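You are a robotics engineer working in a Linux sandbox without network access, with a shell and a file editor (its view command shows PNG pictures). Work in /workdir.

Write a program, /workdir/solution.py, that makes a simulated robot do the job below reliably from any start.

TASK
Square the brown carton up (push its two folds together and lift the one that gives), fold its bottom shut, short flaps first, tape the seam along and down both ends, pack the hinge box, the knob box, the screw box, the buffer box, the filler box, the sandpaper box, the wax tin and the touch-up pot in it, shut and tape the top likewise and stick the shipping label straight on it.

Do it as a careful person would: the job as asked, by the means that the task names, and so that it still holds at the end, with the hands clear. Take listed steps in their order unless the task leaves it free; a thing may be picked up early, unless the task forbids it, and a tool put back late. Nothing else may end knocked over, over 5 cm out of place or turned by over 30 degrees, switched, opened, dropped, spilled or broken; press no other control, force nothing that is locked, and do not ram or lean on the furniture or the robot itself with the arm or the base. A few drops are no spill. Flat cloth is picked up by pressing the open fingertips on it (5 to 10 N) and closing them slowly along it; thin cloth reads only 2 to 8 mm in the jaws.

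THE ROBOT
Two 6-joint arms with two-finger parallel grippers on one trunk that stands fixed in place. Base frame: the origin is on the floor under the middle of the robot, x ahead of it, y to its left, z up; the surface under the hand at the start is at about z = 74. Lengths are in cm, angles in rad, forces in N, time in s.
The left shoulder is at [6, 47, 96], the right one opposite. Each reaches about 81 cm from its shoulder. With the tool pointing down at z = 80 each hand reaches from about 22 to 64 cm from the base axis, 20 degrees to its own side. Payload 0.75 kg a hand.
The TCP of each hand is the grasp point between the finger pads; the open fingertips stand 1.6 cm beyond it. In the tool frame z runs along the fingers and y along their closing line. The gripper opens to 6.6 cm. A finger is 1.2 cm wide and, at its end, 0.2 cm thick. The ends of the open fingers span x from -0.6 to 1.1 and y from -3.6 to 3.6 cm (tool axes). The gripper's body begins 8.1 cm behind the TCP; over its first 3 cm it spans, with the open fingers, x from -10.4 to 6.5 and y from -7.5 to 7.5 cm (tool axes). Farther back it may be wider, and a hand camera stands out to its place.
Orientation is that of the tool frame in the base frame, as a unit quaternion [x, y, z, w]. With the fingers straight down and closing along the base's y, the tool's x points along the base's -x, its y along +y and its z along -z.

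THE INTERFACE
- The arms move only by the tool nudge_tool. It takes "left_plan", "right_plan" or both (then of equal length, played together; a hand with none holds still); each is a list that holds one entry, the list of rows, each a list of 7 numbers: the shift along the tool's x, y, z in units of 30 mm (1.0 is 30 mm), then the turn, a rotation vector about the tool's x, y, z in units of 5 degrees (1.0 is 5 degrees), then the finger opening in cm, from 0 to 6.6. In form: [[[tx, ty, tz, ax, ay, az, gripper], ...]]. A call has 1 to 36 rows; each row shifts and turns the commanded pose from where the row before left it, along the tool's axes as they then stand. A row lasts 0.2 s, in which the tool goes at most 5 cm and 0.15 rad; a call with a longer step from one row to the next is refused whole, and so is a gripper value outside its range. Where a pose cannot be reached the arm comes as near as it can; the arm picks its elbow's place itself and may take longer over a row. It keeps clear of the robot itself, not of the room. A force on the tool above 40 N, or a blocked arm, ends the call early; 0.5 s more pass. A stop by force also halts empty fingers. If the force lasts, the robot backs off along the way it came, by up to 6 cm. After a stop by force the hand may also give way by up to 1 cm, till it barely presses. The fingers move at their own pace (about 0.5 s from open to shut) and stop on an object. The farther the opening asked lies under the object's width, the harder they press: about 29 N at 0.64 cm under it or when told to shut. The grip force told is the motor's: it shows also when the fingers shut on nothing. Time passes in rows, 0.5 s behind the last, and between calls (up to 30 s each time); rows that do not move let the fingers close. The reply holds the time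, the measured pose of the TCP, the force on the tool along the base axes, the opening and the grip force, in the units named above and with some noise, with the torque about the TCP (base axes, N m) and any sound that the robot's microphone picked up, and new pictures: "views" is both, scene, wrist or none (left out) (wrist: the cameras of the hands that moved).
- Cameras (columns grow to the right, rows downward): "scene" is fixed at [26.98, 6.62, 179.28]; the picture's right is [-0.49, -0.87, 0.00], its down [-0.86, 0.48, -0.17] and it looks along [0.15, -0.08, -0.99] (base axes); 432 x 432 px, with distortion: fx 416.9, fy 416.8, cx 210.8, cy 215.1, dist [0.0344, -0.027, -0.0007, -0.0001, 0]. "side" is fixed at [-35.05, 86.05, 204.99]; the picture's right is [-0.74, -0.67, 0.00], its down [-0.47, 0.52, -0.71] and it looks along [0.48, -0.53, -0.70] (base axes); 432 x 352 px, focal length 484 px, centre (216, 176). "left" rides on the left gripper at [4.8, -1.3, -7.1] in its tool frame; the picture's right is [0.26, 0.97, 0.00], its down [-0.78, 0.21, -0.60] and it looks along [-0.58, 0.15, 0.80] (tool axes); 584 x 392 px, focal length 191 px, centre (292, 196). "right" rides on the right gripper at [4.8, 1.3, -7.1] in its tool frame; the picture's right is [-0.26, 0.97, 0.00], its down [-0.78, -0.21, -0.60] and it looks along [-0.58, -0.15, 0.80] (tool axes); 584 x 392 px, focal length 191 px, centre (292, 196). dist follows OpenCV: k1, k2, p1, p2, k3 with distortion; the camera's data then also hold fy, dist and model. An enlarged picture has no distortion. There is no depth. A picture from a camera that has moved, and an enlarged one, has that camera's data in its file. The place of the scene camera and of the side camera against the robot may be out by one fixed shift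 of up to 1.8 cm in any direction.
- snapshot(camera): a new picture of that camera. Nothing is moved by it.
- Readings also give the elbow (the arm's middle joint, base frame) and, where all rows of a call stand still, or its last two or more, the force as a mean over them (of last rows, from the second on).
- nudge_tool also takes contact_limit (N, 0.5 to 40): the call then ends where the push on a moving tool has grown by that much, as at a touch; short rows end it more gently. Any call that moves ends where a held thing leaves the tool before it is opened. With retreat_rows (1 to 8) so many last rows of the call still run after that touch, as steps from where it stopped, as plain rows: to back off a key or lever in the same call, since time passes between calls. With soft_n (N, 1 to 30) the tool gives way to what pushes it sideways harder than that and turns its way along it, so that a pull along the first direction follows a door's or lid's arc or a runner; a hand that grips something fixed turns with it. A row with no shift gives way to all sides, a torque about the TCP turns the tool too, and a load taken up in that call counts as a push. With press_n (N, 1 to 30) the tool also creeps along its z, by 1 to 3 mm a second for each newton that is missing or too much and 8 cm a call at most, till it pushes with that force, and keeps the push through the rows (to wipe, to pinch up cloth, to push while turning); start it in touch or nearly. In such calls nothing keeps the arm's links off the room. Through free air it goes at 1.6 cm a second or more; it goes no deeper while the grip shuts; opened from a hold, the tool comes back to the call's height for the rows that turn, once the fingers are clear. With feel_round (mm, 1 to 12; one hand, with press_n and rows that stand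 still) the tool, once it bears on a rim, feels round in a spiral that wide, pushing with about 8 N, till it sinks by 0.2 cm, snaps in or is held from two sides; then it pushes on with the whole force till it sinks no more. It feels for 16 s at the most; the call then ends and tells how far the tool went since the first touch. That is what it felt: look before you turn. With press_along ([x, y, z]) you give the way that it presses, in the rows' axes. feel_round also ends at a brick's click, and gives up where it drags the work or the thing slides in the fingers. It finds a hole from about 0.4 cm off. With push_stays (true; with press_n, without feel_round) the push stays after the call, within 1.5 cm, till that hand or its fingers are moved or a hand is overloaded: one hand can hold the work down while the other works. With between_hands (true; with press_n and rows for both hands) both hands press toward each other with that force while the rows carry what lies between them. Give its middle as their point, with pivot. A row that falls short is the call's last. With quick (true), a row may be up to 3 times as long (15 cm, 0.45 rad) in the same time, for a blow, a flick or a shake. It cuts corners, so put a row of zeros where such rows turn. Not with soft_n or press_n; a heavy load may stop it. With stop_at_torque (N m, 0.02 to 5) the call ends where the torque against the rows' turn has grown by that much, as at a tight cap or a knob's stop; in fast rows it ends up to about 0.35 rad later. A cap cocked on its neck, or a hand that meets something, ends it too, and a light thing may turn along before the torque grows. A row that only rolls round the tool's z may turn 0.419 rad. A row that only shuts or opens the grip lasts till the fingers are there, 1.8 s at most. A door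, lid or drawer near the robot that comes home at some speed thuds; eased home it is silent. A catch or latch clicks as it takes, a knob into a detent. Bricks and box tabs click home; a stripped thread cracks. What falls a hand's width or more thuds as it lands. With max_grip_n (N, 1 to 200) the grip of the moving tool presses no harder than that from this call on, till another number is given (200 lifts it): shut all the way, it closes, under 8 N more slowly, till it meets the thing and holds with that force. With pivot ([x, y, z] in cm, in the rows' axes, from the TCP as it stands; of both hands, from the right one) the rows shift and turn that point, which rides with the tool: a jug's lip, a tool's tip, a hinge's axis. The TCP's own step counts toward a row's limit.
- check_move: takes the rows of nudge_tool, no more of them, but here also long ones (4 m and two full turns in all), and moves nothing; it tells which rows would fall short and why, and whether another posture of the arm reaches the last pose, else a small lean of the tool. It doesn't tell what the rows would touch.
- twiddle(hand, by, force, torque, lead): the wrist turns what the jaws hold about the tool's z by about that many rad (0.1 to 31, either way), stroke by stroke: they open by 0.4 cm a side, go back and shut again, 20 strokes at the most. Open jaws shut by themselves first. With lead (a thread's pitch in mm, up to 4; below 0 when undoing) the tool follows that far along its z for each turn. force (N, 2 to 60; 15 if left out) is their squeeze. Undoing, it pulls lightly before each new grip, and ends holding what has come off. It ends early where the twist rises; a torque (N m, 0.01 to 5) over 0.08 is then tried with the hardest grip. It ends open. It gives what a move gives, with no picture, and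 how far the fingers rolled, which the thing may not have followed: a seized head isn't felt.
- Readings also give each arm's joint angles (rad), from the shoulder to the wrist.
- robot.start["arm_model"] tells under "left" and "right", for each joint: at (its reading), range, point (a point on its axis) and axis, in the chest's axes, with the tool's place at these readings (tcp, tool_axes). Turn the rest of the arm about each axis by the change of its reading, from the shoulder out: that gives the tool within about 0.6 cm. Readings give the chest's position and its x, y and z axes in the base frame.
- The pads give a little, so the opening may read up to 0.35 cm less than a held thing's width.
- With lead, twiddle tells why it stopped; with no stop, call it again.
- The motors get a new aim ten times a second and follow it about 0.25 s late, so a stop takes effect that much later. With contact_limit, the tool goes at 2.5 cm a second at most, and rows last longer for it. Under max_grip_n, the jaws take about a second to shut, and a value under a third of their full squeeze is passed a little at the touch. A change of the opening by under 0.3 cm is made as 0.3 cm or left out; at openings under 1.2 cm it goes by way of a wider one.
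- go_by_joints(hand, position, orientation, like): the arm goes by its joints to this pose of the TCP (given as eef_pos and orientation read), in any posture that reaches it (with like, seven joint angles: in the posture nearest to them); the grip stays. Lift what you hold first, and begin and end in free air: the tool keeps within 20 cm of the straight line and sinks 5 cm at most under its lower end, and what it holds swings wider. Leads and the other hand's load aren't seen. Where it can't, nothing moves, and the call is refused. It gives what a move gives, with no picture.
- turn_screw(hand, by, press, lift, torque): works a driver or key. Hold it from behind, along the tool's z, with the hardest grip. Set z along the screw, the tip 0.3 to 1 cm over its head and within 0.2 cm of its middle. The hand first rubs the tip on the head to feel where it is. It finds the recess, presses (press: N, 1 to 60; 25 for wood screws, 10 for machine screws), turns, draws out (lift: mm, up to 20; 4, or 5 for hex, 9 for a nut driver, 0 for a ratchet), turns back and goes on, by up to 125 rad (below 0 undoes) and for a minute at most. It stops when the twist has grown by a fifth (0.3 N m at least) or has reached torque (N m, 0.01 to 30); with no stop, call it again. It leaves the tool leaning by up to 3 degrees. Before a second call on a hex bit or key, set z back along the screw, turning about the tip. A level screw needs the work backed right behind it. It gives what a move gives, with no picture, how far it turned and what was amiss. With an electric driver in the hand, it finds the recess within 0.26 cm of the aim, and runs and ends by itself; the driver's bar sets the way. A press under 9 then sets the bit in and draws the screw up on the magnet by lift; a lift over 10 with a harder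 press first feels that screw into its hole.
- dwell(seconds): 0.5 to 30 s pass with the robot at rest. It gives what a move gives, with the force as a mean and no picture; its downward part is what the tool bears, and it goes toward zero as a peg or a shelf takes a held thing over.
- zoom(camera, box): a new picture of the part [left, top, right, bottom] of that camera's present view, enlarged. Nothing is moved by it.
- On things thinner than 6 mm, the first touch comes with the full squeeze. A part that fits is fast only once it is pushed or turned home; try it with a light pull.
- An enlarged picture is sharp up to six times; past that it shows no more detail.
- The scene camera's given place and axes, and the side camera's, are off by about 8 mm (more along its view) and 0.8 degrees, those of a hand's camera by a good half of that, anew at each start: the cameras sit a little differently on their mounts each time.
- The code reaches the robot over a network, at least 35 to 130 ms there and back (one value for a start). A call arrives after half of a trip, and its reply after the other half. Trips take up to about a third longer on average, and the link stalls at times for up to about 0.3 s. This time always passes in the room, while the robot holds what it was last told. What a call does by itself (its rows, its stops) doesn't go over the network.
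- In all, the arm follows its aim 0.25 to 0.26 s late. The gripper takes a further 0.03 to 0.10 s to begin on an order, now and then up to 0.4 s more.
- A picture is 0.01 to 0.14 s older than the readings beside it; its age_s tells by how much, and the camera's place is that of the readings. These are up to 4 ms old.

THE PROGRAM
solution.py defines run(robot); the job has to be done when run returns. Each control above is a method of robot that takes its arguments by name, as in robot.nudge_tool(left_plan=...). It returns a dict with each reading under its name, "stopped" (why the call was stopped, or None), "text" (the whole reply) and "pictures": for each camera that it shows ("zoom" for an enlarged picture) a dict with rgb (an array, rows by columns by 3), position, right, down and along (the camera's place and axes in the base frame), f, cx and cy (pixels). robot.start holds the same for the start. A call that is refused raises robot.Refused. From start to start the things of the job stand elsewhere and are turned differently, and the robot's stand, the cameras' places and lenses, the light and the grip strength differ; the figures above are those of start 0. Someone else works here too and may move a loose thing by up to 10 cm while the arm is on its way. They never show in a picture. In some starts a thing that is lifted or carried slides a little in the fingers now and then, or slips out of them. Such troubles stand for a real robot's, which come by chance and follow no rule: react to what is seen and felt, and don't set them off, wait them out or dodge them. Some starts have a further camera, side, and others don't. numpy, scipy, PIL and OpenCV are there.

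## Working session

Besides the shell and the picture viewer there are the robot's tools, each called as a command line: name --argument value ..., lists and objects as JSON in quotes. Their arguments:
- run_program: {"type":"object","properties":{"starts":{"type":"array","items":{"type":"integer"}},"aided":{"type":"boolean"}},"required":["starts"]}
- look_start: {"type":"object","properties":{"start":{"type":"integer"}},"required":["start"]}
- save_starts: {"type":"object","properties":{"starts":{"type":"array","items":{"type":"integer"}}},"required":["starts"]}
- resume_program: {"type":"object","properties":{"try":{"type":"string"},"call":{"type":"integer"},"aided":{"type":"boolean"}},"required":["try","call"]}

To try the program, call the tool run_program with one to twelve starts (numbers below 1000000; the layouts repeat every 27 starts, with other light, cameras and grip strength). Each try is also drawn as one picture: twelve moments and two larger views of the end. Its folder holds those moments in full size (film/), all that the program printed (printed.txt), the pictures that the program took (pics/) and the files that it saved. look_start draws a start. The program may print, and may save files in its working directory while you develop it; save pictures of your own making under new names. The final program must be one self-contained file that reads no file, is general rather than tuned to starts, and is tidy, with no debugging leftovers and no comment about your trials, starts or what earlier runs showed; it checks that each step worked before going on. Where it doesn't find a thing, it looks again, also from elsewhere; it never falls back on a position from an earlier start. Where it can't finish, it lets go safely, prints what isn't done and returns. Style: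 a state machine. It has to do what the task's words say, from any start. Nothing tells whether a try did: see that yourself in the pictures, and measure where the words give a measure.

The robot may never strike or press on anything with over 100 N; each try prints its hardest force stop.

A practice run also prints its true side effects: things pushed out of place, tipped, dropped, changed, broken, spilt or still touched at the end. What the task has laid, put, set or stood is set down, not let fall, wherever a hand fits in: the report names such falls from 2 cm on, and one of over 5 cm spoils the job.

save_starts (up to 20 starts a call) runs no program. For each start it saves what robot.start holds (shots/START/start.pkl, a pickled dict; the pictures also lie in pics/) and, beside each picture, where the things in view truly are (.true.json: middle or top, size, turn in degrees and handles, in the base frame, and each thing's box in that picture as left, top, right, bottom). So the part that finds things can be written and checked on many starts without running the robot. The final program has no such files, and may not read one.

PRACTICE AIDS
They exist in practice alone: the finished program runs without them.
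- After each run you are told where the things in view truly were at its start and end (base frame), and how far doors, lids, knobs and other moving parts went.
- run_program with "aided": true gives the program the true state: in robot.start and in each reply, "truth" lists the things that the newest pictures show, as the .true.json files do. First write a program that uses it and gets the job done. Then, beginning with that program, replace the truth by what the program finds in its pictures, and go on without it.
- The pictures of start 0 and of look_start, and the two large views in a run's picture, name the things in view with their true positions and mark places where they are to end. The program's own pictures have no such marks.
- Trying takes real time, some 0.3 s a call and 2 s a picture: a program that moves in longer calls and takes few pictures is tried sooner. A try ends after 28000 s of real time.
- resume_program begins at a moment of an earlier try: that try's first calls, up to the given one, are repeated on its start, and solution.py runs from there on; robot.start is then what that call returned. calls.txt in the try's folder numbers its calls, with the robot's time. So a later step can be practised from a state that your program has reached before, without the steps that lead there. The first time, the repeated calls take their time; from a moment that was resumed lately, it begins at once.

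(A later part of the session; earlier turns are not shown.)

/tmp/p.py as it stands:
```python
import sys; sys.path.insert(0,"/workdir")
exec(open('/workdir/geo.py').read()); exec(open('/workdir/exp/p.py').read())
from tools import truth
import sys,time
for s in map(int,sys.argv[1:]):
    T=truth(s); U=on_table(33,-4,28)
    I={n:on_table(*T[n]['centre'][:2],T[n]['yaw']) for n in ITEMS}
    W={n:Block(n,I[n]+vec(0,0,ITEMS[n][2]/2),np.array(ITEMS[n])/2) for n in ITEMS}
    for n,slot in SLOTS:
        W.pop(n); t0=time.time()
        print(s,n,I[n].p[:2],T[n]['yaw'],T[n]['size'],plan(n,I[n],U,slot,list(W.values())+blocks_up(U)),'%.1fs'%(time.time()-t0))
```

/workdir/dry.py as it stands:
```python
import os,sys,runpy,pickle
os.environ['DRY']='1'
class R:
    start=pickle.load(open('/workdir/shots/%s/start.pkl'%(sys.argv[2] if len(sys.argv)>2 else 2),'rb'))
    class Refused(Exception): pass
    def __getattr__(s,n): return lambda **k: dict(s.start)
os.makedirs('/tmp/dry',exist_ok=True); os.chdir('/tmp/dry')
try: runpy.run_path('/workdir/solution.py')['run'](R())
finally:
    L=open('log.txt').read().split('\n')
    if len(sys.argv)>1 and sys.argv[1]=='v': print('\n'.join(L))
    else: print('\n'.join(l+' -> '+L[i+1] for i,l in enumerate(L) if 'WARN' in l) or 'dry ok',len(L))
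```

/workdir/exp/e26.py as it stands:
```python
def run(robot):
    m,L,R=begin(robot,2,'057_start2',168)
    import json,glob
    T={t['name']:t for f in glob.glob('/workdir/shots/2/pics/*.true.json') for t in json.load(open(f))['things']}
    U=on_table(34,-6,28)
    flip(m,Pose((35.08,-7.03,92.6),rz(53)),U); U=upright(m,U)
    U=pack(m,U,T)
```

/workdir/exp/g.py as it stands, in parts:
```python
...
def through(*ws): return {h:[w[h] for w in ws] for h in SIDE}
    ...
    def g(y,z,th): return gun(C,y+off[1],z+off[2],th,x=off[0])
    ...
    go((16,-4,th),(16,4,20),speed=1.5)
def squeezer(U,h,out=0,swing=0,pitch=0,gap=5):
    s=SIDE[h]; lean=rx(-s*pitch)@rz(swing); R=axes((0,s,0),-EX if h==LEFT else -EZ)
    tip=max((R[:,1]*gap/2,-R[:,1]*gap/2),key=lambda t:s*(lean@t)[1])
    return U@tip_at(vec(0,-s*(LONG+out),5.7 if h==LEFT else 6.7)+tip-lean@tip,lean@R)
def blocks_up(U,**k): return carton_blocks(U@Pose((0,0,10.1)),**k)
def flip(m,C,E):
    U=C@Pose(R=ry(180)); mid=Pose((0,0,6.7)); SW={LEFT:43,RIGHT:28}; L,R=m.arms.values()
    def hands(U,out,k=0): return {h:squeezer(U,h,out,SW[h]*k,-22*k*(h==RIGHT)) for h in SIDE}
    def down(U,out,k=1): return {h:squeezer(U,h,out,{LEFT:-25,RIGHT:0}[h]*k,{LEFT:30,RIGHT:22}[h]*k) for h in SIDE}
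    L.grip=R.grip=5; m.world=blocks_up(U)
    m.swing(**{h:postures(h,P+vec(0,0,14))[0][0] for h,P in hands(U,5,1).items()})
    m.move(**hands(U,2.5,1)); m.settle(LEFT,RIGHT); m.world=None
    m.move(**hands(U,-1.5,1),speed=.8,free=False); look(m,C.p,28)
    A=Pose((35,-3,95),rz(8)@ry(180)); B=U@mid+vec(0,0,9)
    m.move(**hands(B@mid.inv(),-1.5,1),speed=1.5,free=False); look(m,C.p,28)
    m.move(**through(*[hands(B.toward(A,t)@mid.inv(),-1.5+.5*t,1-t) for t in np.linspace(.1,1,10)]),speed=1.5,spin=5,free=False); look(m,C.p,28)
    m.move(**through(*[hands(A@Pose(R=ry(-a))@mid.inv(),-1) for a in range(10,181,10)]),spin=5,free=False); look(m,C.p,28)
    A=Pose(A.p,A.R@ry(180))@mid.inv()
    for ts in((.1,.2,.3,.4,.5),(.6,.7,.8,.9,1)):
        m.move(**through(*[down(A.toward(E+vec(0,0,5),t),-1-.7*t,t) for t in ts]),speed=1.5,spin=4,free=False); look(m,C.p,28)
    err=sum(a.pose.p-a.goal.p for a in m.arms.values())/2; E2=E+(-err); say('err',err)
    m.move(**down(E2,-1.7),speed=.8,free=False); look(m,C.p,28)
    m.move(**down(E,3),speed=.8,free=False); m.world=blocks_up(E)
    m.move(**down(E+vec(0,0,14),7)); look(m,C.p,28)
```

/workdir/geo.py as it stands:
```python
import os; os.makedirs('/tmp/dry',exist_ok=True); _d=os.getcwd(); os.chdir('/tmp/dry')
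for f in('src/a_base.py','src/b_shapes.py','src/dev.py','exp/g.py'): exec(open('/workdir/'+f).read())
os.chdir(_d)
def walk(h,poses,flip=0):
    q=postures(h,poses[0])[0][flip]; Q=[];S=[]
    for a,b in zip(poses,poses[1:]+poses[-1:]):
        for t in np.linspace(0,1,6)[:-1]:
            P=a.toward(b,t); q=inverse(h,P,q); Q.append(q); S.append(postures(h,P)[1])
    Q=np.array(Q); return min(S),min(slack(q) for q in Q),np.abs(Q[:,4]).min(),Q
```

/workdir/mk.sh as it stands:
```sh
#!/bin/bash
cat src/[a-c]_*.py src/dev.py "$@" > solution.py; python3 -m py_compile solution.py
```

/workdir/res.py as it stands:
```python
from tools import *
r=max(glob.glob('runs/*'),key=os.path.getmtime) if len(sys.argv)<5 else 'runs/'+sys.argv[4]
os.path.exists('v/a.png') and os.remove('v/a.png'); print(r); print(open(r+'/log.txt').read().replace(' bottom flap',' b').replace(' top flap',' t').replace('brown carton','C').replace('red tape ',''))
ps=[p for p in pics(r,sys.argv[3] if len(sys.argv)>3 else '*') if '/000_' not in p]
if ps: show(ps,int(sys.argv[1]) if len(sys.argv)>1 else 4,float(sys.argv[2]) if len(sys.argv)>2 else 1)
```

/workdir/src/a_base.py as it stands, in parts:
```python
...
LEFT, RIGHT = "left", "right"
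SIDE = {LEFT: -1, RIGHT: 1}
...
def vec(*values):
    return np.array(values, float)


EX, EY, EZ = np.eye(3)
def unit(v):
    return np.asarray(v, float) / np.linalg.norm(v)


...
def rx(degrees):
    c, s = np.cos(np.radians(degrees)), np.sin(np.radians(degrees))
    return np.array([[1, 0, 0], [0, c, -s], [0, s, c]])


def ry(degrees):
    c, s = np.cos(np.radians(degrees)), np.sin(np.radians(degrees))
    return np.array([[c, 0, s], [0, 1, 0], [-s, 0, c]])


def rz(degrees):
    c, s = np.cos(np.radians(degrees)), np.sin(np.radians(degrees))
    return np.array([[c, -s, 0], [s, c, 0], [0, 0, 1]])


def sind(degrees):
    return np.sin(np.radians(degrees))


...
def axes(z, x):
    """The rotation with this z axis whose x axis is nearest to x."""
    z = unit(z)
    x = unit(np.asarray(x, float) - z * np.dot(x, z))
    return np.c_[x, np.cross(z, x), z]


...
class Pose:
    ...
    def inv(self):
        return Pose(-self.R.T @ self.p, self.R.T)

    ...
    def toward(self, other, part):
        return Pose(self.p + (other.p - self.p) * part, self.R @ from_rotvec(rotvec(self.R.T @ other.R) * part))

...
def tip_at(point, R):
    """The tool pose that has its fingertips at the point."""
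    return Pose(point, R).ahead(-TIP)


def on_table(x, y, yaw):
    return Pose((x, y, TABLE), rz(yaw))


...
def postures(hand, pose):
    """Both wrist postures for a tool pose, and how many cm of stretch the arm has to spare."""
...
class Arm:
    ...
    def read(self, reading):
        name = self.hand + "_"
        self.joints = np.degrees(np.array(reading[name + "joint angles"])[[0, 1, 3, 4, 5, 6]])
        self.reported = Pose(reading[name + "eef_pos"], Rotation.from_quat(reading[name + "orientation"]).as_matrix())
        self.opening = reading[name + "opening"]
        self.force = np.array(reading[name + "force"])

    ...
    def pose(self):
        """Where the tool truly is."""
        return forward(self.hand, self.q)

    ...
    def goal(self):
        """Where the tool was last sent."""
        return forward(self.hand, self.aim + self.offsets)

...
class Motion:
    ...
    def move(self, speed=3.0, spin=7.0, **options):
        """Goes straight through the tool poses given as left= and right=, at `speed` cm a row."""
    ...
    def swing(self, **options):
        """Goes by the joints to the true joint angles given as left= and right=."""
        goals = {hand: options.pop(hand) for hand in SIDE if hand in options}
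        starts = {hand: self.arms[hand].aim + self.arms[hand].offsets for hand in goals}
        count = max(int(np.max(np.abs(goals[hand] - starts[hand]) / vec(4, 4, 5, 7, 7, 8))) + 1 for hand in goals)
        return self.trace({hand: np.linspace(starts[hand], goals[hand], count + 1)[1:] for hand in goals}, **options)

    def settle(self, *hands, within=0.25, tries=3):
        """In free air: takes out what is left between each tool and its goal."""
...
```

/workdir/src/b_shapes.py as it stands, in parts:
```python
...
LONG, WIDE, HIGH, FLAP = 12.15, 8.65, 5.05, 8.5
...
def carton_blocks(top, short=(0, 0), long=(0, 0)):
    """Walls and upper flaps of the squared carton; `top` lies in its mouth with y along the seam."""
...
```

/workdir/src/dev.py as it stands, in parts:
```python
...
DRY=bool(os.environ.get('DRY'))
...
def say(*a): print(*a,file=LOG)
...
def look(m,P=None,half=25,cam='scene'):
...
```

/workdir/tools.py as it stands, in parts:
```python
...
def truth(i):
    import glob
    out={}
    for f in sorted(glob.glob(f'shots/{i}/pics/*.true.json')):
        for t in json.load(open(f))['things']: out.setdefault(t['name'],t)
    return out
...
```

resume_program --try "057_start2" --call 168 --aided true

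```text
start 2: the program crashed; ended at 367 s after 17 calls; force stops 1, the hardest at 40 N; side effects: kit carton right is still touched; picture: runs/061_start2/film.png
truly, at the start (base frame, cm): brown carton middle [41.0, -3.5, 74.2], turned -90.0 degrees; hinge box middle [37.1, 13.9, 75.8], turned -92.0 degrees; brown carton inside top [36.5, -3.5, 82.8], turned -90.0 degrees; knob box middle [27.5, 25.7, 76.0], turned 158.0 degrees; screw box middle [65.2, 21.4, 75.4], turned -83.0 degrees; buffer box middle [35.7, 29.5, 75.1], turned -169.0 degrees; filler box middle [52.3, 16.1, 75.1], turned -78.0 degrees; sandpaper box middle [47.8, 30.5, 75.2], turned -45.0 degrees; wax tin middle [61.5, -5.5, 75.3], turned -15.0 degrees; touch-up pot middle [36.5, 22.1, 76.0], turned -11.0 degrees; shipping label middle [65.5, -28.0, 81.5], turned -90.0 degrees; brown carton back bottom flap middle [31.6, -20.5, 75.2], turned to 0.0 degrees (shut 90.0, open 0.0); brown carton front bottom flap middle [31.6, -3.5, 74.2], turned to 0.0 degrees (shut 90.0, open 0.0); end rail middle [39.0, 42.5, 84.3], turned -90.0 degrees; brown carton left bottom flap middle [32.0, 0.0, 74.9], turned to 0.0 degrees (shut 90.0, open 0.0); brown carton back wall middle [41.0, -20.5, 75.2], turned to 178.0 degrees (shut 90.0, open 0.0)
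truly, at the end (base frame, cm): brown carton middle [46.4, -1.9, 86.4], turned -75.0 degrees; hinge box middle [37.1, 13.9, 75.8], turned -92.0 degrees; knob box middle [27.5, 25.7, 76.0], turned 158.0 degrees; screw box middle [65.2, 21.4, 75.4], turned -83.0 degrees; buffer box middle [35.7, 29.5, 75.1], turned -169.0 degrees; filler box middle [52.3, 16.1, 75.1], turned -78.0 degrees; sandpaper box middle [47.8, 30.5, 75.2], turned -45.0 degrees; wax tin middle [61.5, -5.5, 75.3], turned -15.0 degrees; touch-up pot middle [36.5, 22.1, 76.0], turned -11.0 degrees; shipping label middle [65.5, -28.0, 81.5], turned -90.0 degrees; brown carton right wall middle [41.3, -16.0, 88.8], turned to 88.4 degrees (shut 90.0, open 0.0); brown carton left wall middle [35.0, 7.5, 87.0], turned to 88.4 degrees (shut 90.0, open 0.0); brown carton left top flap middle [36.4, 8.5, 95.8], turned to 0.5 degrees (shut 90.0, open 0.0); brown carton right bottom flap middle [39.5, -12.4, 84.8], turned to 101.1 degrees (shut 90.0, open 0.0); brown carton right top flap middle [42.7, -14.9, 97.7], turned to -0.0 degrees (shut 90.0, open 0.0); brown carton left bottom flap middle [35.6, 2.9, 83.2], turned to 96.5 degrees (shut 90.0, open 0.0)
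truly, parts that move: brown carton back bottom flap turns from 90 (shut) to 0 (open) degrees: 0 at the start, 0 to 90.7 on the way, 90.7 at the end; brown carton front bottom flap turns from 90 (shut) to 0 (open) degrees: 0 at the start, 0 to 0 on the way, 0 at the end; brown carton left bottom flap turns from 90 (shut) to 0 (open) degrees: 0 at the start, 0 to 100.8 on the way, 96.5 at the end; brown carton back wall turns from 90 (shut) to 0 (open) degrees: 178 at the start, 91.8 to 178 on the way, 91.8 at the end; brown carton left wall turns from 90 (shut) to 0 (open) degrees: 88.2 at the start, 88.2 to 88.4 on the way, 88.4 at the end; brown carton right wall turns from 90 (shut) to 0 (open) degrees: 88.2 at the start, 88.2 to 88.4 on the way, 88.4 at the end; brown carton right bottom flap turns from 90 (shut) to 0 (open) degrees: 105.4 at the start, 101.1 to 105.4 on the way, 101.1 at the end; brown carton left top flap turns from 90 (shut) to 0 (open) degrees: 0.5 at the start, 0.5 to 0.5 on the way, 0.5 at the end
Traceback (most recent call last):
  File "solution.py", line 765, in run
    flip(m,Pose((35.08,-7.03,92.6),rz(53)),U); U=upright(m,U)
    ~~~~^^^^^^^^^^^^^^^^^^^^^^^^^^^^^^^^^^^^^
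  File "solution.py", line 675, in flip
    m.move(**through(*[down(A.toward(E+vec(0,0,5),t),-1-.7*t,t) for t in ts]),speed=1.5,spin=4,free=False); look(m,C.p,28)
    ~~~~~~^^^^^^^^^^^^^^^^^^^^^^^^^^^^^^^^^^^^^^^^^^^^^^^^^^^^^^^^^^^^^^^^^^^^^^^^^^^^^^^^^^^^^^^^^^^^^^^^
  File "solution.py", line 341, in move
    return self.trace({hand: path[1:] for hand, path in paths.items()}, **options)
           ~~~~~~~~~~^^^^^^^^^^^^^^^^^^^^^^^^^^^^^^^^^^^^^^^^^^^^^^^^^^^^^^^^^^^^^
  File "solution.py", line 496, in trace
    return super().trace(paths,**o)
           ~~~~~~~~~~~~~^^^^^^^^^^^
  File "solution.py", line 320, in trace
    stopped = self.play({hand: self.arms[hand].commands(
  File "solution.py", line 510, in play
    if r and 'row\'s line' not in r and getattr(s,'strict',True): raise Trouble(r)
                                                                  ^^^^^^^^^^^^^^^^
devmod.Trouble: stopped in row 3 (left hand): the force on the tool passed its limit at 40 N (the readings are from after the stop); the commanded pose is now the measured one
```

```bash
cd /workdir; python res.py 4 .55 | cut -c1-170 | grep -v "mean force"
```

```text
runs/061_start2
170 344.1  l tip [21.7 3.2 100.9] err [0.3 -0.1 0. ] F [4 -5 -4] g 5.00 r tip [49.4 -18.4 100.4] err [-0.1 -0.1 0.1] F [-9 0 0] g 4.99
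171 345.8  l tip [23.5 1.8 87. ] err [0.1 0. 0.1] F [-2 3 4] g 5.00 r tip [47.4 -16.7 86.6] err [-0.1 0.1 0.2] F [2 0 2] g 4.99
172 347.0  r tip [47.5 -16.5 86.2] err [-0. 0.2 -0.2] F [2 0 1] g 4.99
173 348.0  r tip [47.3 -16.6 86. ] err [-0.2 0.2 -0.3] F [3 2 0] g 4.99
174 349.1  r tip [47.4 -16.7 86.4] err [-0. 0.1 0.1] F [-3 -1 1] g 4.99
175 350.7  l tip [24.3 -1.1 86.8] err [-2.2 -0.4 -0.1] F [-22 23 9] g 4.99 r tip [46.9 -16.7 87. ] err [2.5 -2.4 0.7] F [25 -14 -3] g 4.73
    left b 101 | left t 0 | left wall 88 | right b 105 | right wall 88 C [28.3, -16.0, 87.8] yaw -40.0 tilt 90
177 352.8  l tip [24.3 -1. 95.1] err [-2.2 -0.4 -0.7] F [-14 10 -7] g 5.02 r tip [46.7 -16.9 95.3] err [2.3 -2.6 -0. ] F [18 -14 -3] g 4.73
    left b 101 | left t 0 | left wall 88 | right b 105 | right wall 88 C [28.1, -16.0, 96.0] yaw -41.0 tilt 89
179 355.6  l tip [34. 8.7 95.7] err [0.5 0.6 -0.3] F [-12 22 2] g 5.02 r tip [39.2 -16.2 95.5] err [2.5 -2.1 0.5] F [11 -20 -5] g 5.09
    left b 101 | left t 0 | left wall 88 | right b 105 | right wall 88 C [26.3, -4.0, 96.5] yaw -85.0 tilt 91
181 363.6  l tip [36. 9.8 94.5] err [2.4 1.7 0.5] F [-4 31 5] g 5.08 r tip [37.4 -15.6 95.6] err [0.8 -1.6 0.6] F [0 -30 -4] g 5.11
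    left b 97 | left t 0 | left wall 88 | right b 101 | right wall 88 C [46.4, -0.8, 95.3] yaw -81.0 tilt 89
183 365.4  l tip [34. 8.7 89.1] err [2.9 2.3 -0.3] F [-3 38 -2] g 4.82 r tip [38.7 -17.1 89.7] err [0.8 -2.3 -0.6] F [-4 -35 0] g 5.13
    left b 97 | left t 0 | left wall 88 | right b 101 | right t -0 | right wall 88 C [45.9, -1.2, 89.4] yaw -74.0 tilt 88
185 366.6  l tip [33.5 8.5 88.2] err [0. 0. 0.] F [1 1 1] g 4.99 r tip [39.2 -17.5 88.5] err [0. 0. 0.] F [5 -1 -4] g 4.99 stopped in row 3 (left hand): the force on the 
```

View /workdir/v/a.png

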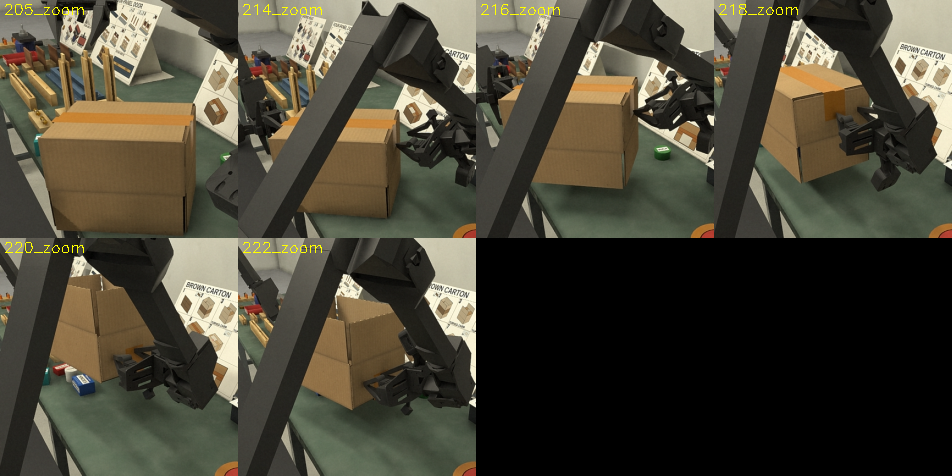

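```bash
cd /workdir; python - <<'E'
s=open('exp/g.py').read()
i=s.index('def flip'); s=s[:i]+'''def flip(m,C,E):
    U=C@Pose(R=ry(180)); mid=Pose((0,0,6.7)); L,R=m.arms.values(); out=[-.7]
    def hands(U,out,a=0,b=0): return {LEFT:squeezer(U,LEFT,out,43*a-25*b,28*b),RIGHT:squeezer(U,RIGHT,out,28*a,22*(b-a))}
    def carry(ws,**k):
        m.move(**through(*[hands(U,out[0],a,b) for U,a,b in ws]),free=False,**k)
        if DRY: return
        F=(L.force-R.force)@unit(L.tip-R.tip)/2; out[0]+=np.clip((F-22)/25,-.4,.4); say('    squeeze %.0f out %.2f'%(F,out[0]))
    L.grip=R.grip=5; m.world=blocks_up(U)
    m.swing(**{h:postures(h,P+vec(0,0,14))[0][0] for h,P in hands(U,5,1).items()})
    m.move(**hands(U,2.5,1)); m.settle(LEFT,RIGHT); m.world=None
    carry([(U,1,0)],speed=.8); carry([(U,1,0)],speed=.8)
    A=Pose((34,-3,95),rz(8)@ry(180)); B=U@mid+vec(0,0,9)
    carry([(B@mid.inv(),1,0)],speed=1.5); look(m,C.p,28)
    for ts in np.linspace(.1,1,10).reshape(2,-1): carry([(B.toward(A,t)@mid.inv(),1-t,0) for t in ts],speed=1.5,spin=5)
    for ts in np.arange(10,181,10).reshape(2,-1): carry([(A@Pose(R=ry(-a))@mid.inv(),0,0) for a in ts])
    A=Pose(A.p,A.R@ry(180))@mid.inv(); look(m,C.p,28)
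    for ts in np.linspace(1/9,1,9).reshape(3,-1):
        carry([(A.toward(E+vec(0,0,4),t),0,t) for t in ts],speed=1.5,spin=4); look(m,C.p,28)
    err=sum(a.pose.p-a.goal.p for a in m.arms.values())/2; E2=E+(-err); say('err',err)
    carry([(E2,0,1)],speed=.8); look(m,C.p,28)
    m.move(**hands(E,3,0,1),speed=.8,free=False); m.world=blocks_up(E)
    m.move(**hands(E+vec(0,0,14),7,0,1)); look(m,C.p,28)
'''
open('exp/g.py','w').write(s)
E
./mk.sh exp/g.py exp/p.py exp/e26.py; python dry.py v| head -19 | grep WARN
```

```text
(no output)
```

resume_program --try "057_start2" --call 168 --aided true

```text
start 2: the program crashed; ended at 368 s after 19 calls; force stops 1, the hardest at 40 N; side effects: kit carton right is still touched; kit carton left is still touched; kit carton left top is still touched; picture: runs/062_start2/film.png
truly, at the start (base frame, cm): brown carton middle [41.0, -3.5, 74.2], turned -90.0 degrees; hinge box middle [37.1, 13.9, 75.8], turned -92.0 degrees; brown carton inside top [36.5, -3.5, 82.8], turned -90.0 degrees; knob box middle [27.5, 25.7, 76.0], turned 158.0 degrees; screw box middle [65.2, 21.4, 75.4], turned -83.0 degrees; buffer box middle [35.7, 29.5, 75.1], turned -169.0 degrees; filler box middle [52.3, 16.1, 75.1], turned -78.0 degrees; sandpaper box middle [47.8, 30.5, 75.2], turned -45.0 degrees; wax tin middle [61.5, -5.5, 75.3], turned -15.0 degrees; touch-up pot middle [36.5, 22.1, 76.0], turned -11.0 degrees; shipping label middle [65.5, -28.0, 81.5], turned -90.0 degrees; brown carton back bottom flap middle [31.6, -20.5, 75.2], turned to 0.0 degrees (shut 90.0, open 0.0); brown carton front bottom flap middle [31.6, -3.5, 74.2], turned to 0.0 degrees (shut 90.0, open 0.0); end rail middle [39.0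, 42.5, 84.3], turned -90.0 degrees; brown carton left bottom flap middle [32.0, 0.0, 74.9], turned to 0.0 degrees (shut 90.0, open 0.0); brown carton back wall middle [41.0, -20.5, 75.2], turned to 178.0 degrees (shut 90.0, open 0.0)
truly, at the end (base frame, cm): brown carton middle [45.9, -0.2, 79.2], turned -65.0 degrees; hinge box middle [37.1, 14.0, 75.8], turned -92.0 degrees; knob box middle [27.5, 25.7, 76.0], turned 158.0 degrees; screw box middle [65.2, 21.4, 75.4], turned -83.0 degrees; buffer box middle [35.7, 29.5, 75.1], turned -169.0 degrees; filler box middle [52.3, 16.1, 75.1], turned -78.0 degrees; sandpaper box middle [47.8, 30.5, 75.2], turned -45.0 degrees; wax tin middle [61.5, -5.5, 75.3], turned -15.0 degrees; touch-up pot middle [36.5, 22.1, 76.0], turned -11.0 degrees; shipping label middle [65.5, -28.0, 81.5], turned -90.0 degrees; brown carton right wall middle [43.3, -15.2, 79.2], turned to 88.3 degrees (shut 90.0, open 0.0); brown carton left wall middle [33.0, 6.9, 79.2], turned to 88.3 degrees (shut 90.0, open 0.0); brown carton right top flap middle [43.3, -15.1, 88.2], turned to 1.5 degrees (shut 90.0, open 0.0); brown carton left top flap middle [33.1, 6.8, 88.2], turned to 1.9 degrees (shut 90.0, open 0.0); brown carton right bottom flap middle [41.4, -11.4, 75.4], turned to 100.5 degrees (shut 90.0, open 0.0); brown carton left bottom flap middle [34.9, 3.1, 75.0], turned to 96.0 degrees (shut 90.0, open 0.0)
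truly, parts that move: brown carton back bottom flap turns from 90 (shut) to 0 (open) degrees: 0 at the start, 0 to 90.7 on the way, 90.7 at the end; brown carton front bottom flap turns from 90 (shut) to 0 (open) degrees: 0 at the start, 0 to 0 on the way, 0 at the end; brown carton left bottom flap turns from 90 (shut) to 0 (open) degrees: 0 at the start, 0 to 100.8 on the way, 96 at the end; brown carton back wall turns from 90 (shut) to 0 (open) degrees: 178 at the start, 91.8 to 178 on the way, 91.8 at the end; brown carton left wall turns from 90 (shut) to 0 (open) degrees: 88.2 at the start, 88.2 to 88.4 on the way, 88.3 at the end; brown carton right wall turns from 90 (shut) to 0 (open) degrees: 88.2 at the start, 88.2 to 88.4 on the way, 88.3 at the end; brown carton right bottom flap turns from 90 (shut) to 0 (open) degrees: 105.4 at the start, 100.5 to 105.4 on the way, 100.5 at the end; brown carton left top flap turns from 90 (shut) to 0 (open) degrees: 0.5 at the start, 0.5 to 1.9 on the way, 1.9 at the end
Traceback (most recent call last):
  File "solution.py", line 768, in run
    flip(m,Pose((35.08,-7.03,92.6),rz(53)),U); U=upright(m,U)
    ~~~~^^^^^^^^^^^^^^^^^^^^^^^^^^^^^^^^^^^^^
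  File "solution.py", line 680, in flip
    carry([(E2,0,1)],speed=.8); look(m,C.p,28)
    ~~~~~^^^^^^^^^^^^^^^^^^^^^
  File "solution.py", line 665, in carry
    m.move(**through(*[hands(U,out[0],a,b) for U,a,b in ws]),free=False,**k)
    ~~~~~~^^^^^^^^^^^^^^^^^^^^^^^^^^^^^^^^^^^^^^^^^^^^^^^^^^^^^^^^^^^^^^^^^^
  File "solution.py", line 341, in move
    return self.trace({hand: path[1:] for hand, path in paths.items()}, **options)
           ~~~~~~~~~~^^^^^^^^^^^^^^^^^^^^^^^^^^^^^^^^^^^^^^^^^^^^^^^^^^^^^^^^^^^^^
  File "solution.py", line 496, in trace
    return super().trace(paths,**o)
           ~~~~~~~~~~~~~^^^^^^^^^^^
  File "solution.py", line 320, in trace
    stopped = self.play({hand: self.arms[hand].commands(
  File "solution.py", line 510, in play
    if r and 'row\'s line' not in r and getattr(s,'strict',True): raise Trouble(r)
                                                                  ^^^^^^^^^^^^^^^^
devmod.Trouble: stopped in row 5 (left hand): the force on the tool passed its limit at 40 N (the readings are from after the stop); the commanded pose is now the measured one
```

```bash
cd /workdir; python res.py 4 .55 | cut -c1-170 | grep -v "mean force"
```

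```text
runs/062_start2
170 344.1  l tip [21.7 3.2 100.9] err [0.3 -0.1 0. ] F [4 -5 -4] g 5.00 r tip [49.4 -18.4 100.4] err [-0.1 -0.1 0.1] F [-9 0 0] g 4.99
171 345.8  l tip [23.6 1.8 87. ] err [0.2 -0. 0.1] F [-2 3 4] g 5.00 r tip [47.4 -16.6 86.5] err [-0. 0.1 0.2] F [2 0 2] g 4.99
172 347.4  l tip [24.4 -0.4 86.8] err [-1.5 -0.2 -0.1] F [-17 19 8] g 4.99 r tip [46.6 -16.4 86.9] err [1.6 -1.6 0.6] F [22 -11 -2] g 4.81
    squeeze 25 out -0.59
173 348.2  l tip [24.4 -0.4 86.8] err [-1.4 -0.3 -0.1] F [-14 13 6] g 4.99 r tip [46.6 -16.4 86.9] err [1.5 -1.5 0.6] F [14 -11 -1] g 4.82
    squeeze 19 out -0.73
174 350.1  l tip [24.4 -0.4 95.1] err [-1.5 -0.3 -0.8] F [-12 9 -7] g 4.99 r tip [46.5 -16.6 95.3] err [1.5 -1.9 0. ] F [15 -12 -3] g 4.79
    squeeze 17 out -0.94
    left b 101 | left t 0 | left wall 88 | right b 105 | right wall 88 C [28.1, -15.4, 95.7] yaw -41.0 tilt 89
176 351.8  l tip [28.7 5. 95.3] err [-0.1 0.3 -0.7] F [-6 14 -7] g 4.99 r tip [42.6 -17.5 95.2] err [2. -2.3 0.1] F [16 -21 -3] g 4.90
    squeeze 20 out -1.01
177 353.5  l tip [32.6 8.7 95.6] err [0.1 0.6 -0.4] F [-12 23 2] g 4.99 r tip [38.1 -16.2 95.3] err [2.5 -2.1 0.3] F [13 -22 -4] g 5.11
    squeeze 25 out -0.89
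178 357.8  l tip [32.5 9. 94.2] err [1. 1. -0.8] F [-2 23 -2] g 4.99 r tip [37.4 -15.9 96.1] err [1.8 -1.7 1.1] F [6 -26 1] g 5.11
    squeeze 25 out -0.77
179 362.0  l tip [34.5 9.7 94.4] err [2. 1.4 0.4] F [-4 29 4] g 5.08 r tip [36.2 -15.7 95.5] err [0.6 -1.5 0.5] F [1 -28 -4] g 5.09
    squeeze 29 out -0.50
    left b 97 | left t 0 | left wall 88 | right b 101 | right wall 88 C [45.0, -0.9, 95.3] yaw -81.0 tilt 90
181 363.4  l tip [33. 9. 90.7] err [1.9 1.3 0.1] F [0 26 -2] g 4.93 r tip [37.3 -16.6 91.2] err [0.3 -1.3 -0.4] F [-6 -25 -1] g 5.11
    squeeze 25 out -0.40
    left b 97 | left t 0 | left wall 88 | right b 101 | right t -0 | right wall 88 C [44.6, -0.9, 91.1] yaw -75.0 tilt 89
183 364.8  l tip [30.1 7.4 87. ] err [0.6 0.7 -0.3] F [-10 18 3] g 4.90 r tip [38.9 -17.3 87.9] err [0.6 -1.3 -0.2] F [0 -15 2] g 5.00
    squeeze 17 out -0.60
    left b 97 | left t 0 | left wall 88 | right b 101 | right t -0 | right wall 88 C [45.3, -1.1, 87.0] yaw -71.0 tilt 84
185 366.2  l tip [27.9 5.8 83.4] err [-0.1 0.6 -0.6] F [-11 18 2] g 4.82 r tip [40.5 -17.7 84.8] err [1. -1.6 0.1] F [1 -16 3] g 4.99
    squeeze 18 out -0.78
    left b 96 | left t 1 | left wall 88 | right b 100 | right t 4 | right wall 88 C [45.5, -0.6, 79.4] yaw -65.0 tilt 83
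err [ 0.45 -0.49 -0.23]
187 368.2  l tip [27.5 5.8 81.1] err [0. 0. 0.] F [1 0 0] g 5.09 r tip [40.6 -17.5 81.2] err [0. 0. 0.] F [0 -1 -2] g 4.99 stopped in row 5 (left hand): the force on the 
```

View /workdir/v/a.png

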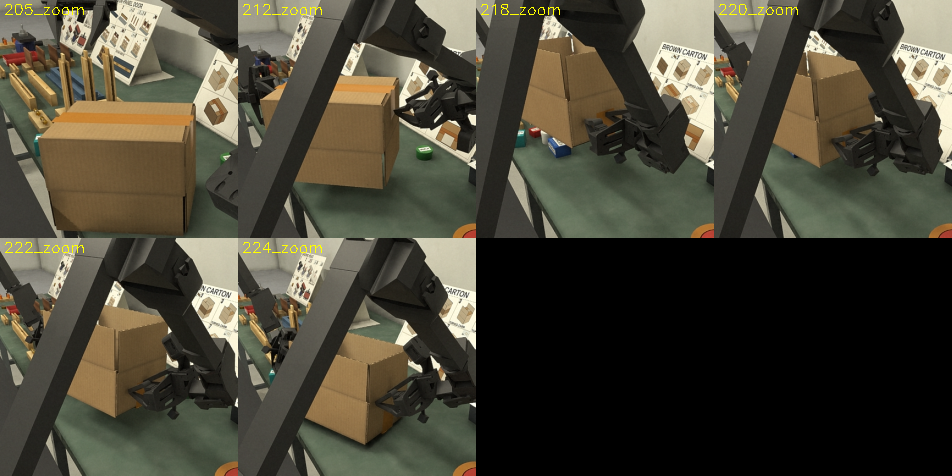

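```bash
cd /workdir; cat > /tmp/f.py <<'E'
exec(open('/workdir/geo.py').read())
def hand(U,h,out=0,pitch=0,sx=-1):
    s=SIDE[h]
    return U@tip_at(vec(0,-s*(12.15+out),7.2),rx(-s*pitch)@axes((0,s,0),(0,0,sx)))
C=Pose((35,-7,92.6),rz(53)); mid=Pose((0,0,7.2))
for sx in (-1,1):
 for pl,pr in((50,40),(58,35)):
  for d in (1,-1):
   for h in SIDE:
    p=pl if h==LEFT else pr
    U0=C@Pose(R=ry(180)); P=[hand(U0+vec(0,0,10),h,5,-p,sx),hand(U0,h,3,-p,sx),hand(U0,h,0,-p,sx)]
    A=Pose((35,-4,96),rz(10)@ry(180)); B=U0@mid+vec(0,0,9)
    P+=[hand(B.toward(A,t)@mid.inv(),h,0,-p,sx) for t in np.linspace(0,1,5)]
    P+=[hand(A@Pose(R=ry(d*a))@mid.inv(),h,0,0,sx) for a in range(0,181,15)]
    E=on_table(33,-4,15); pe=18 if sx<0 else 35
    P+=[hand(E+vec(0,0,5),h,0,pe,sx),hand(E,h,0,pe,sx),hand(E,h,3,pe,sx)]
    s,sl,q5,Q=walk(h,P,0)
    print(sx,p,d,h,'stretch %.1f slack %.0f q5 %.0f'%(s,sl,q5),Q[10].round(),Q[35].round(),Q[40].round(),Q[-1].round(),'q3',Q[:,2].min().round())
E
python /tmp/f.py
```

```text
-1 50 1 left stretch 18.6 slack -165 q5 22 [ 78.  22. 110. -59.  30. -91.] [  46.    4.  111.   38.   36. -240.] [  38.   18.  134.  134.   70. -340.] [  43.   33.  141.  147.   68. -177.] q3 104.0
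-1 40 1 right stretch -0.2 slack -41 q5 62 [ 24.  55.  52.  43. 100.  58.] [ 23.  10. 110.  58.  62.  74.] [ 16.  26. 118.  95.  87.  36.] [ 13.  41. 113.  80.  75. 207.] q3 11.0
-1 50 -1 left stretch 18.6 slack -362 q5 22 [ 78.  22. 110. -59.  30. -91.] [  46.    4.  111.   38.   36. -240.] [  38.   18.  134.  134.   70. -340.] [  43.   33.  141.  147.   68. -537.] q3 104.0
-1 40 -1 right stretch -0.2 slack -17 q5 62 [ 24.  55.  52.  43. 100.  58.] [ 23.  10. 110.  58.  62.  74.] [ 16.  26. 118.  95.  87.  36.] [  13.   41.  113.   80.   75. -153.] q3 11.0
-1 58 1 left stretch 16.2 slack -165 q5 31 [  76.   22.  104.  -37.   33. -114.] [  48.    6.  105.   24.   43. -226.] [  38.   18.  134.  134.   70. -340.] [  43.   33.  141.  147.   68. -177.] q3 97.0
-1 35 1 right stretch -0.5 slack -41 q5 63 [ 23.  58.  49.  46. 103.  58.] [ 22.  11. 112.  64.  63.  68.] [ 16.  26. 118.  95.  87.  36.] [ 13.  41. 113.  80.  75. 207.] q3 11.0
-1 58 -1 left stretch 16.2 slack -362 q5 31 [  76.   22.  104.  -37.   33. -114.] [  48.    6.  105.   24.   43. -226.] [  38.   18.  134.  134.   70. -340.] [  43.   33.  141.  147.   68. -537.] q3 97.0
-1 35 -1 right stretch -0.5 slack -17 q5 63 [ 23.  58.  49.  46. 103.  58.] [ 22.  11. 112.  64.  63.  68.] [ 16.  26. 118.  95.  87.  36.] [  13.   41.  113.   80.   75. -153.] q3 11.0
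1 50 1 left stretch 18.6 slack 15 q5 22 [ 78.  22. 110. -59.  30.  89.] [ 46.   4. 111.  38.  36. -60.] [  38.   18.  134.  134.   70. -160.] [ 46.  21. 139. 140.  38.  15.] q3 104.0
1 40 1 right stretch -0.2 slack -17 q5 58 [  24.   55.   52.   43.  100. -122.] [  23.   10.  110.   58.   62. -106.] [  16.   26.  118.   95.   87. -144.] [ 18.  31. 115.  71.  60.  40.] q3 11.0
1 50 -1 left stretch 18.6 slack -170 q5 22 [ 78.  22. 110. -59.  30.  89.] [ 46.   4. 111.  38.  36. -60.] [  38.   18.  134.  134.   70. -160.] [  46.   21.  139.  140.   38. -345.] q3 104.0
1 40 -1 right stretch -0.2 slack -149 q5 58 [  24.   55.   52.   43.  100. -122.] [  23.   10.  110.   58.   62. -106.] [  16.   26.  118.   95.   87. -144.] [  18.   31.  115.   71.   60. -320.] q3 11.0
1 58 1 left stretch 16.2 slack 15 q5 28 [ 76.  22. 104. -37.  33.  66.] [ 48.   6. 105.  24.  43. -46.] [  38.   18.  134.  134.   70. -160.] [ 46.  21. 139. 140.  38.  15.] q3 97.0
1 35 1 right stretch -0.5 slack -17 q5 58 [  23.   58.   49.   46.  103. -122.] [  22.   11.  112.   64.   63. -112.] [  16.   26.  118.   95.   87. -144.] [ 18.  31. 115.  71.  60.  40.] q3 11.0
1 58 -1 left stretch 16.2 slack -170 q5 28 [ 76.  22. 104. -37.  33.  66.] [ 48.   6. 105.  24.  43. -46.] [  38.   18.  134.  134.   70. -160.] [  46.   21.  139.  140.   38. -345.] q3 97.0
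1 35 -1 right stretch -0.5 slack -149 q5 58 [  23.   58.   49.   46.  103. -122.] [  22.   11.  112.   64.   63. -112.] [  16.   26.  118.   95.   87. -144.] [  18.   31.  115.   71.   60. -320.] q3 11.0
```

```bash
cd /workdir; python - <<'E'
s=open('exp/g.py').read()
i=s.index('def squeezer'); s=s[:i]+'''def squeezer(U,h,out=0,pitch=0):
    s=SIDE[h]
    return U@tip_at(vec(0,-s*(LONG+out+(.9 if pitch<0 else .4)*abs(sind(pitch))),6.5),rx(-s*pitch)@axes((0,s,0),EZ))
def blocks_up(U,**k): return carton_blocks(U@Pose((0,0,10.1)),**k)
def flip(m,C,E):
    U=C@Pose(R=ry(180)); mid=Pose((0,0,6.5)); L,R=m.arms.values(); out=[-1.2]
    def hands(U,out,a=0,b=0): return {LEFT:squeezer(U,LEFT,out,-50*a+33*b),RIGHT:squeezer(U,RIGHT,out,-42*a+33*b)}
    def carry(ws,**k):
        m.move(**through(*[hands(U,out[0],a,b) for U,a,b in ws]),free=False,**k)
        if DRY: return
        F=(L.force-R.force)@unit(L.tip-R.tip)/2; out[0]+=np.clip((F-22)/25,-.4,.4); say('    squeeze %.0f out %.2f'%(F,out[0]))
    def see():
        look(m,C.p,28)
        if DRY: return
        t=m.robot.truth['brown carton']; say('    wall-tips',t['centre']-(L.tip+R.tip)/2,'%.1f'%np.linalg.norm(t['centre']-(L.tip+R.tip)/2))
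    L.grip=R.grip=6; m.world=blocks_up(U)
    m.swing(**{h:postures(h,P+vec(0,0,9))[0][0] for h,P in hands(U,1.8,1.15).items()})
    m.move(**hands(U,1.5,1)); m.settle(LEFT,RIGHT); m.world=None
    carry([(U,1,0)],speed=.8); carry([(U,1,0)],speed=.8); see()
    A=Pose((34,-3,96),rz(10)@ry(180)); B=U@mid+vec(0,0,8)
    carry([(B@mid.inv(),1,0)],speed=1.5); see()
    for ts in np.linspace(.1,1,10).reshape(2,-1): carry([(B.toward(A,t)@mid.inv(),1,0) for t in ts],speed=1.5,spin=5)
    see()
    for ts in np.linspace(.1,1,10).reshape(2,-1): carry([(A@mid.inv(),1-t,0) for t in ts],speed=1.5,spin=5); see()
    for ts in np.arange(10,181,10).reshape(2,-1): carry([(A@Pose(R=ry(a))@mid.inv(),0,0) for a in ts])
    A=Pose(A.p,A.R@ry(180))@mid.inv(); see()
    for ts in np.linspace(1/9,1,9).reshape(3,-1):
        carry([(A.toward(E+vec(0,0,4),t),0,t) for t in ts],speed=1.5,spin=4); see()
    err=sum(a.pose.p-a.goal.p for a in m.arms.values())/2; E2=E+(-err); say('err',err)
    carry([(E2+vec(0,0,.5),0,1)],speed=.8); see()
    m.move(**hands(E,3,0,1),speed=.8,free=False); m.world=blocks_up(E)
    m.move(**hands(E+vec(0,0,14),7,0,1)); look(m,C.p,28)
'''
open('exp/g.py','w').write(s)
E
sed -i 's/on_table(34,-6,28)/on_table(34,-6,15)/' exp/e26.py
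./mk.sh exp/g.py exp/p.py exp/e26.py; python dry.py v| head -24
```

```text
169 l tip [23.3  1.8 95.1] q [ 78  10 102 -29  46  57] r tip [ 46.8 -15.8  95.1] q [  23   50   39   38  110 -112]
170 l tip [23.6  1.6 86.1] q [ 80  18 113 -59  31  91] r tip [ 46.5 -15.6  86.1] q [  22   57   47   41  102 -121]
171 l tip [25.8 -0.  86.1] q [ 77  21 108 -56  30  85] r tip [ 44.3 -14.   86.1] q [  25   53   54   41   98 -122]
172 l tip [25.8 -0.  86.1] q [ 77  21 108 -56  30  85] r tip [ 44.3 -14.   86.1] q [  25   53   54   41   98 -122]
173 l tip [25.8 -0.  94.1] q [ 77  13 103 -41  39  67] r tip [ 44.3 -14.   94.1] q [  25   48   48   43  107 -114]
174 l tip [28.5  4.9 95. ] q [ 63   3 115  -8  22  11] r tip [ 40.6 -14.9  95. ] q [  23   26   84   48   82 -111]
175 l tip [32.   8.5 96. ] q [ 47   2 114  38  35 -59] r tip [ 36.  -14.4  96. ] q [  27    9  110   56   59 -102]
176 l tip [32.   8.2 96. ] q [  41    4  129  106   37 -129] r tip [ 36.  -14.1  96. ] q [  21   15  117   81   68 -127]
177 l tip [32.1  7.8 96. ] q [  39   18  135  135   70 -161] r tip [ 35.9 -13.8  96. ] q [  20   26  119   98   84 -145]
178 l tip [32.1  7.8 96. ] q [ 39  18 135 135  70 -71] r tip [ 35.9 -13.8  96. ] q [ 20  26 119  98  84 -55]
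179 l tip [32.1  7.8 96. ] q [ 39  18 135 135  70  19] r tip [ 35.9 -13.8  96. ] q [ 20  26 119  98  84  35]
180 l tip [31.8  6.8 92.2] q [ 42  18 134 136  57  19] r tip [ 36.2 -14.8  92.2] q [ 18  26 118  89  77  37]
181 l tip [31.4  5.8 88.3] q [ 46  19 132 137  44  21] r tip [ 36.6 -15.8  88.3] q [ 18  26 116  80  70  40]
182 l tip [31.1  4.8 84.5] q [ 50  21 127 136  30  25] r tip [ 36.9 -16.8  84.5] q [ 20  28 114  71  62  44]
err [0. 0. 0.]
183 l tip [31.1  4.8 81. ] q [ 50  27 127 143  35  18] r tip [ 36.9 -16.8  81. ] q [ 20  33 114  74  60  39]
184 l tip [30.   8.8 80.5] q [ 47  25 135 143  40  14] r tip [ 38.  -20.8  80.5] q [ 13  34 114  70  63  37]
185 l tip [29.  12.7 94.5] q [ 43  -6 139  99  27  60] r tip [ 39.  -24.7  94.5] q [  7  15 110  58  77  56]
filler box (np.float64(3.4320520571288653), 'left', 0, 35, 1, 23, 0, np.float64(0.3), 2.5, 11)
186 r tip [ 30.  -36.  106.4] q [ 25 -18 105   0  93 -25]
187 l tip [52.5 15.  80.9] q [ 24  39  86  44  42 -83]
188 l tip [52.5 15.  74.9] q [ 24  46  85  50  37 -92]
189 l tip [52.5 15.  74.9] q [ 24  46  85  50  37 -92]
190 l tip [52.5 15.  80.9] q [ 24  39  86  44  42 -83]
```

resume_program --try "057_start2" --call 168 --aided true

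```text
start 2: the program crashed; ended at 378 s after 24 calls; force stops 1, the hardest at 41 N; side effects: none; picture: runs/063_start2/film.png
truly, at the start (base frame, cm): brown carton middle [41.0, -3.5, 74.2], turned -90.0 degrees; hinge box middle [37.1, 13.9, 75.8], turned -92.0 degrees; brown carton inside top [36.5, -3.5, 82.8], turned -90.0 degrees; knob box middle [27.5, 25.7, 76.0], turned 158.0 degrees; screw box middle [65.2, 21.4, 75.4], turned -83.0 degrees; buffer box middle [35.7, 29.5, 75.1], turned -169.0 degrees; filler box middle [52.3, 16.1, 75.1], turned -78.0 degrees; sandpaper box middle [47.8, 30.5, 75.2], turned -45.0 degrees; wax tin middle [61.5, -5.5, 75.3], turned -15.0 degrees; touch-up pot middle [36.5, 22.1, 76.0], turned -11.0 degrees; shipping label middle [65.5, -28.0, 81.5], turned -90.0 degrees; brown carton back bottom flap middle [31.6, -20.5, 75.2], turned to 0.0 degrees (shut 90.0, open 0.0); brown carton front bottom flap middle [31.6, -3.5, 74.2], turned to 0.0 degrees (shut 90.0, open 0.0); end rail middle [39.0, 42.5, 84.3], turned -90.0 degrees; brown carton left bottom flap middle [32.0, 0.0, 74.9], turned to 0.0 degrees (shut 90.0, open 0.0); brown carton back wall middle [41.0, -20.5, 75.2], turned to 178.0 degrees (shut 90.0, open 0.0)
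truly, at the end (base frame, cm): brown carton middle [23.0, -8.4, 87.6], turned -72.0 degrees; hinge box middle [37.1, 13.9, 75.8], turned -92.0 degrees; brown carton inside top [31.2, -5.7, 92.1], turned -72.0 degrees; knob box middle [27.5, 25.7, 76.0], turned 158.0 degrees; screw box middle [65.2, 21.4, 75.4], turned -83.0 degrees; buffer box middle [35.7, 29.5, 75.1], turned -169.0 degrees; filler box middle [52.3, 16.1, 75.1], turned -78.0 degrees; sandpaper box middle [47.8, 30.5, 75.2], turned -45.0 degrees; wax tin middle [61.5, -5.5, 75.3], turned -15.0 degrees; touch-up pot middle [36.5, 22.1, 76.0], turned -11.0 degrees; shipping label middle [65.5, -28.0, 81.5], turned -90.0 degrees; brown carton right bottom flap middle [33.9, -13.5, 91.2], turned to 104.9 degrees (shut 90.0, open 0.0); brown carton left bottom flap middle [28.7, 1.5, 91.6], turned to 100.3 degrees (shut 90.0, open 0.0); brown carton back bottom flap middle [35.5, -4.8, 92.7], turned to 90.6 degrees (shut 90.0, open 0.0); brown carton right wall middle [35.2, -17.5, 87.6], turned to 88.2 degrees (shut 90.0, open 0.0); brown carton left wall middle [27.5, 5.6, 87.6], turned to 88.2 degrees (shut 90.0, open 0.0)
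truly, parts that move: brown carton back bottom flap turns from 90 (shut) to 0 (open) degrees: 0 at the start, 0 to 90.7 on the way, 90.6 at the end; brown carton front bottom flap turns from 90 (shut) to 0 (open) degrees: 0 at the start, 0 to 90.5 on the way, 90.5 at the end; brown carton left bottom flap turns from 90 (shut) to 0 (open) degrees: 0 at the start, 0 to 100.8 on the way, 100.3 at the end; brown carton back wall turns from 90 (shut) to 0 (open) degrees: 178 at the start, 91.8 to 178 on the way, 91.8 at the end; brown carton left wall turns from 90 (shut) to 0 (open) degrees: 88.2 at the start, 88.2 to 88.2 on the way, 88.2 at the end; brown carton right bottom flap turns from 90 (shut) to 0 (open) degrees: 105.4 at the start, 104.9 to 105.4 on the way, 104.9 at the end; brown carton right wall turns from 90 (shut) to 0 (open) degrees: 88.2 at the start, 88.2 to 88.2 on the way, 88.2 at the end; brown carton left top flap turns from 90 (shut) to 0 (open) degrees: 0.5 at the start, 0.5 to 0.5 on the way, 0.5 at the end
Traceback (most recent call last):
  File "solution.py", line 773, in run
    flip(m,Pose((35.08,-7.03,92.6),rz(53)),U); U=upright(m,U)
    ~~~~^^^^^^^^^^^^^^^^^^^^^^^^^^^^^^^^^^^^^
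  File "solution.py", line 683, in flip
    carry([(A.toward(E+vec(0,0,4),t),0,t) for t in ts],speed=1.5,spin=4); see()
    ~~~~~^^^^^^^^^^^^^^^^^^^^^^^^^^^^^^^^^^^^^^^^^^^^^^^^^^^^^^^^^^^^^^^
  File "solution.py", line 664, in carry
    m.move(**through(*[hands(U,out[0],a,b) for U,a,b in ws]),free=False,**k)
    ~~~~~~^^^^^^^^^^^^^^^^^^^^^^^^^^^^^^^^^^^^^^^^^^^^^^^^^^^^^^^^^^^^^^^^^^
  File "solution.py", line 341, in move
    return self.trace({hand: path[1:] for hand, path in paths.items()}, **options)
           ~~~~~~~~~~^^^^^^^^^^^^^^^^^^^^^^^^^^^^^^^^^^^^^^^^^^^^^^^^^^^^^^^^^^^^^
  File "solution.py", line 496, in trace
    return super().trace(paths,**o)
           ~~~~~~~~~~~~~^^^^^^^^^^^
  File "solution.py", line 320, in trace
    stopped = self.play({hand: self.arms[hand].commands(
  File "solution.py", line 510, in play
    if r and 'row\'s line' not in r and getattr(s,'strict',True): raise Trouble(r)
                                                                  ^^^^^^^^^^^^^^^^
devmod.Trouble: stopped in row 3 (left hand): the force on the tool passed its limit at 41 N (the readings are from after the stop); the commanded pose is now the measured one
```

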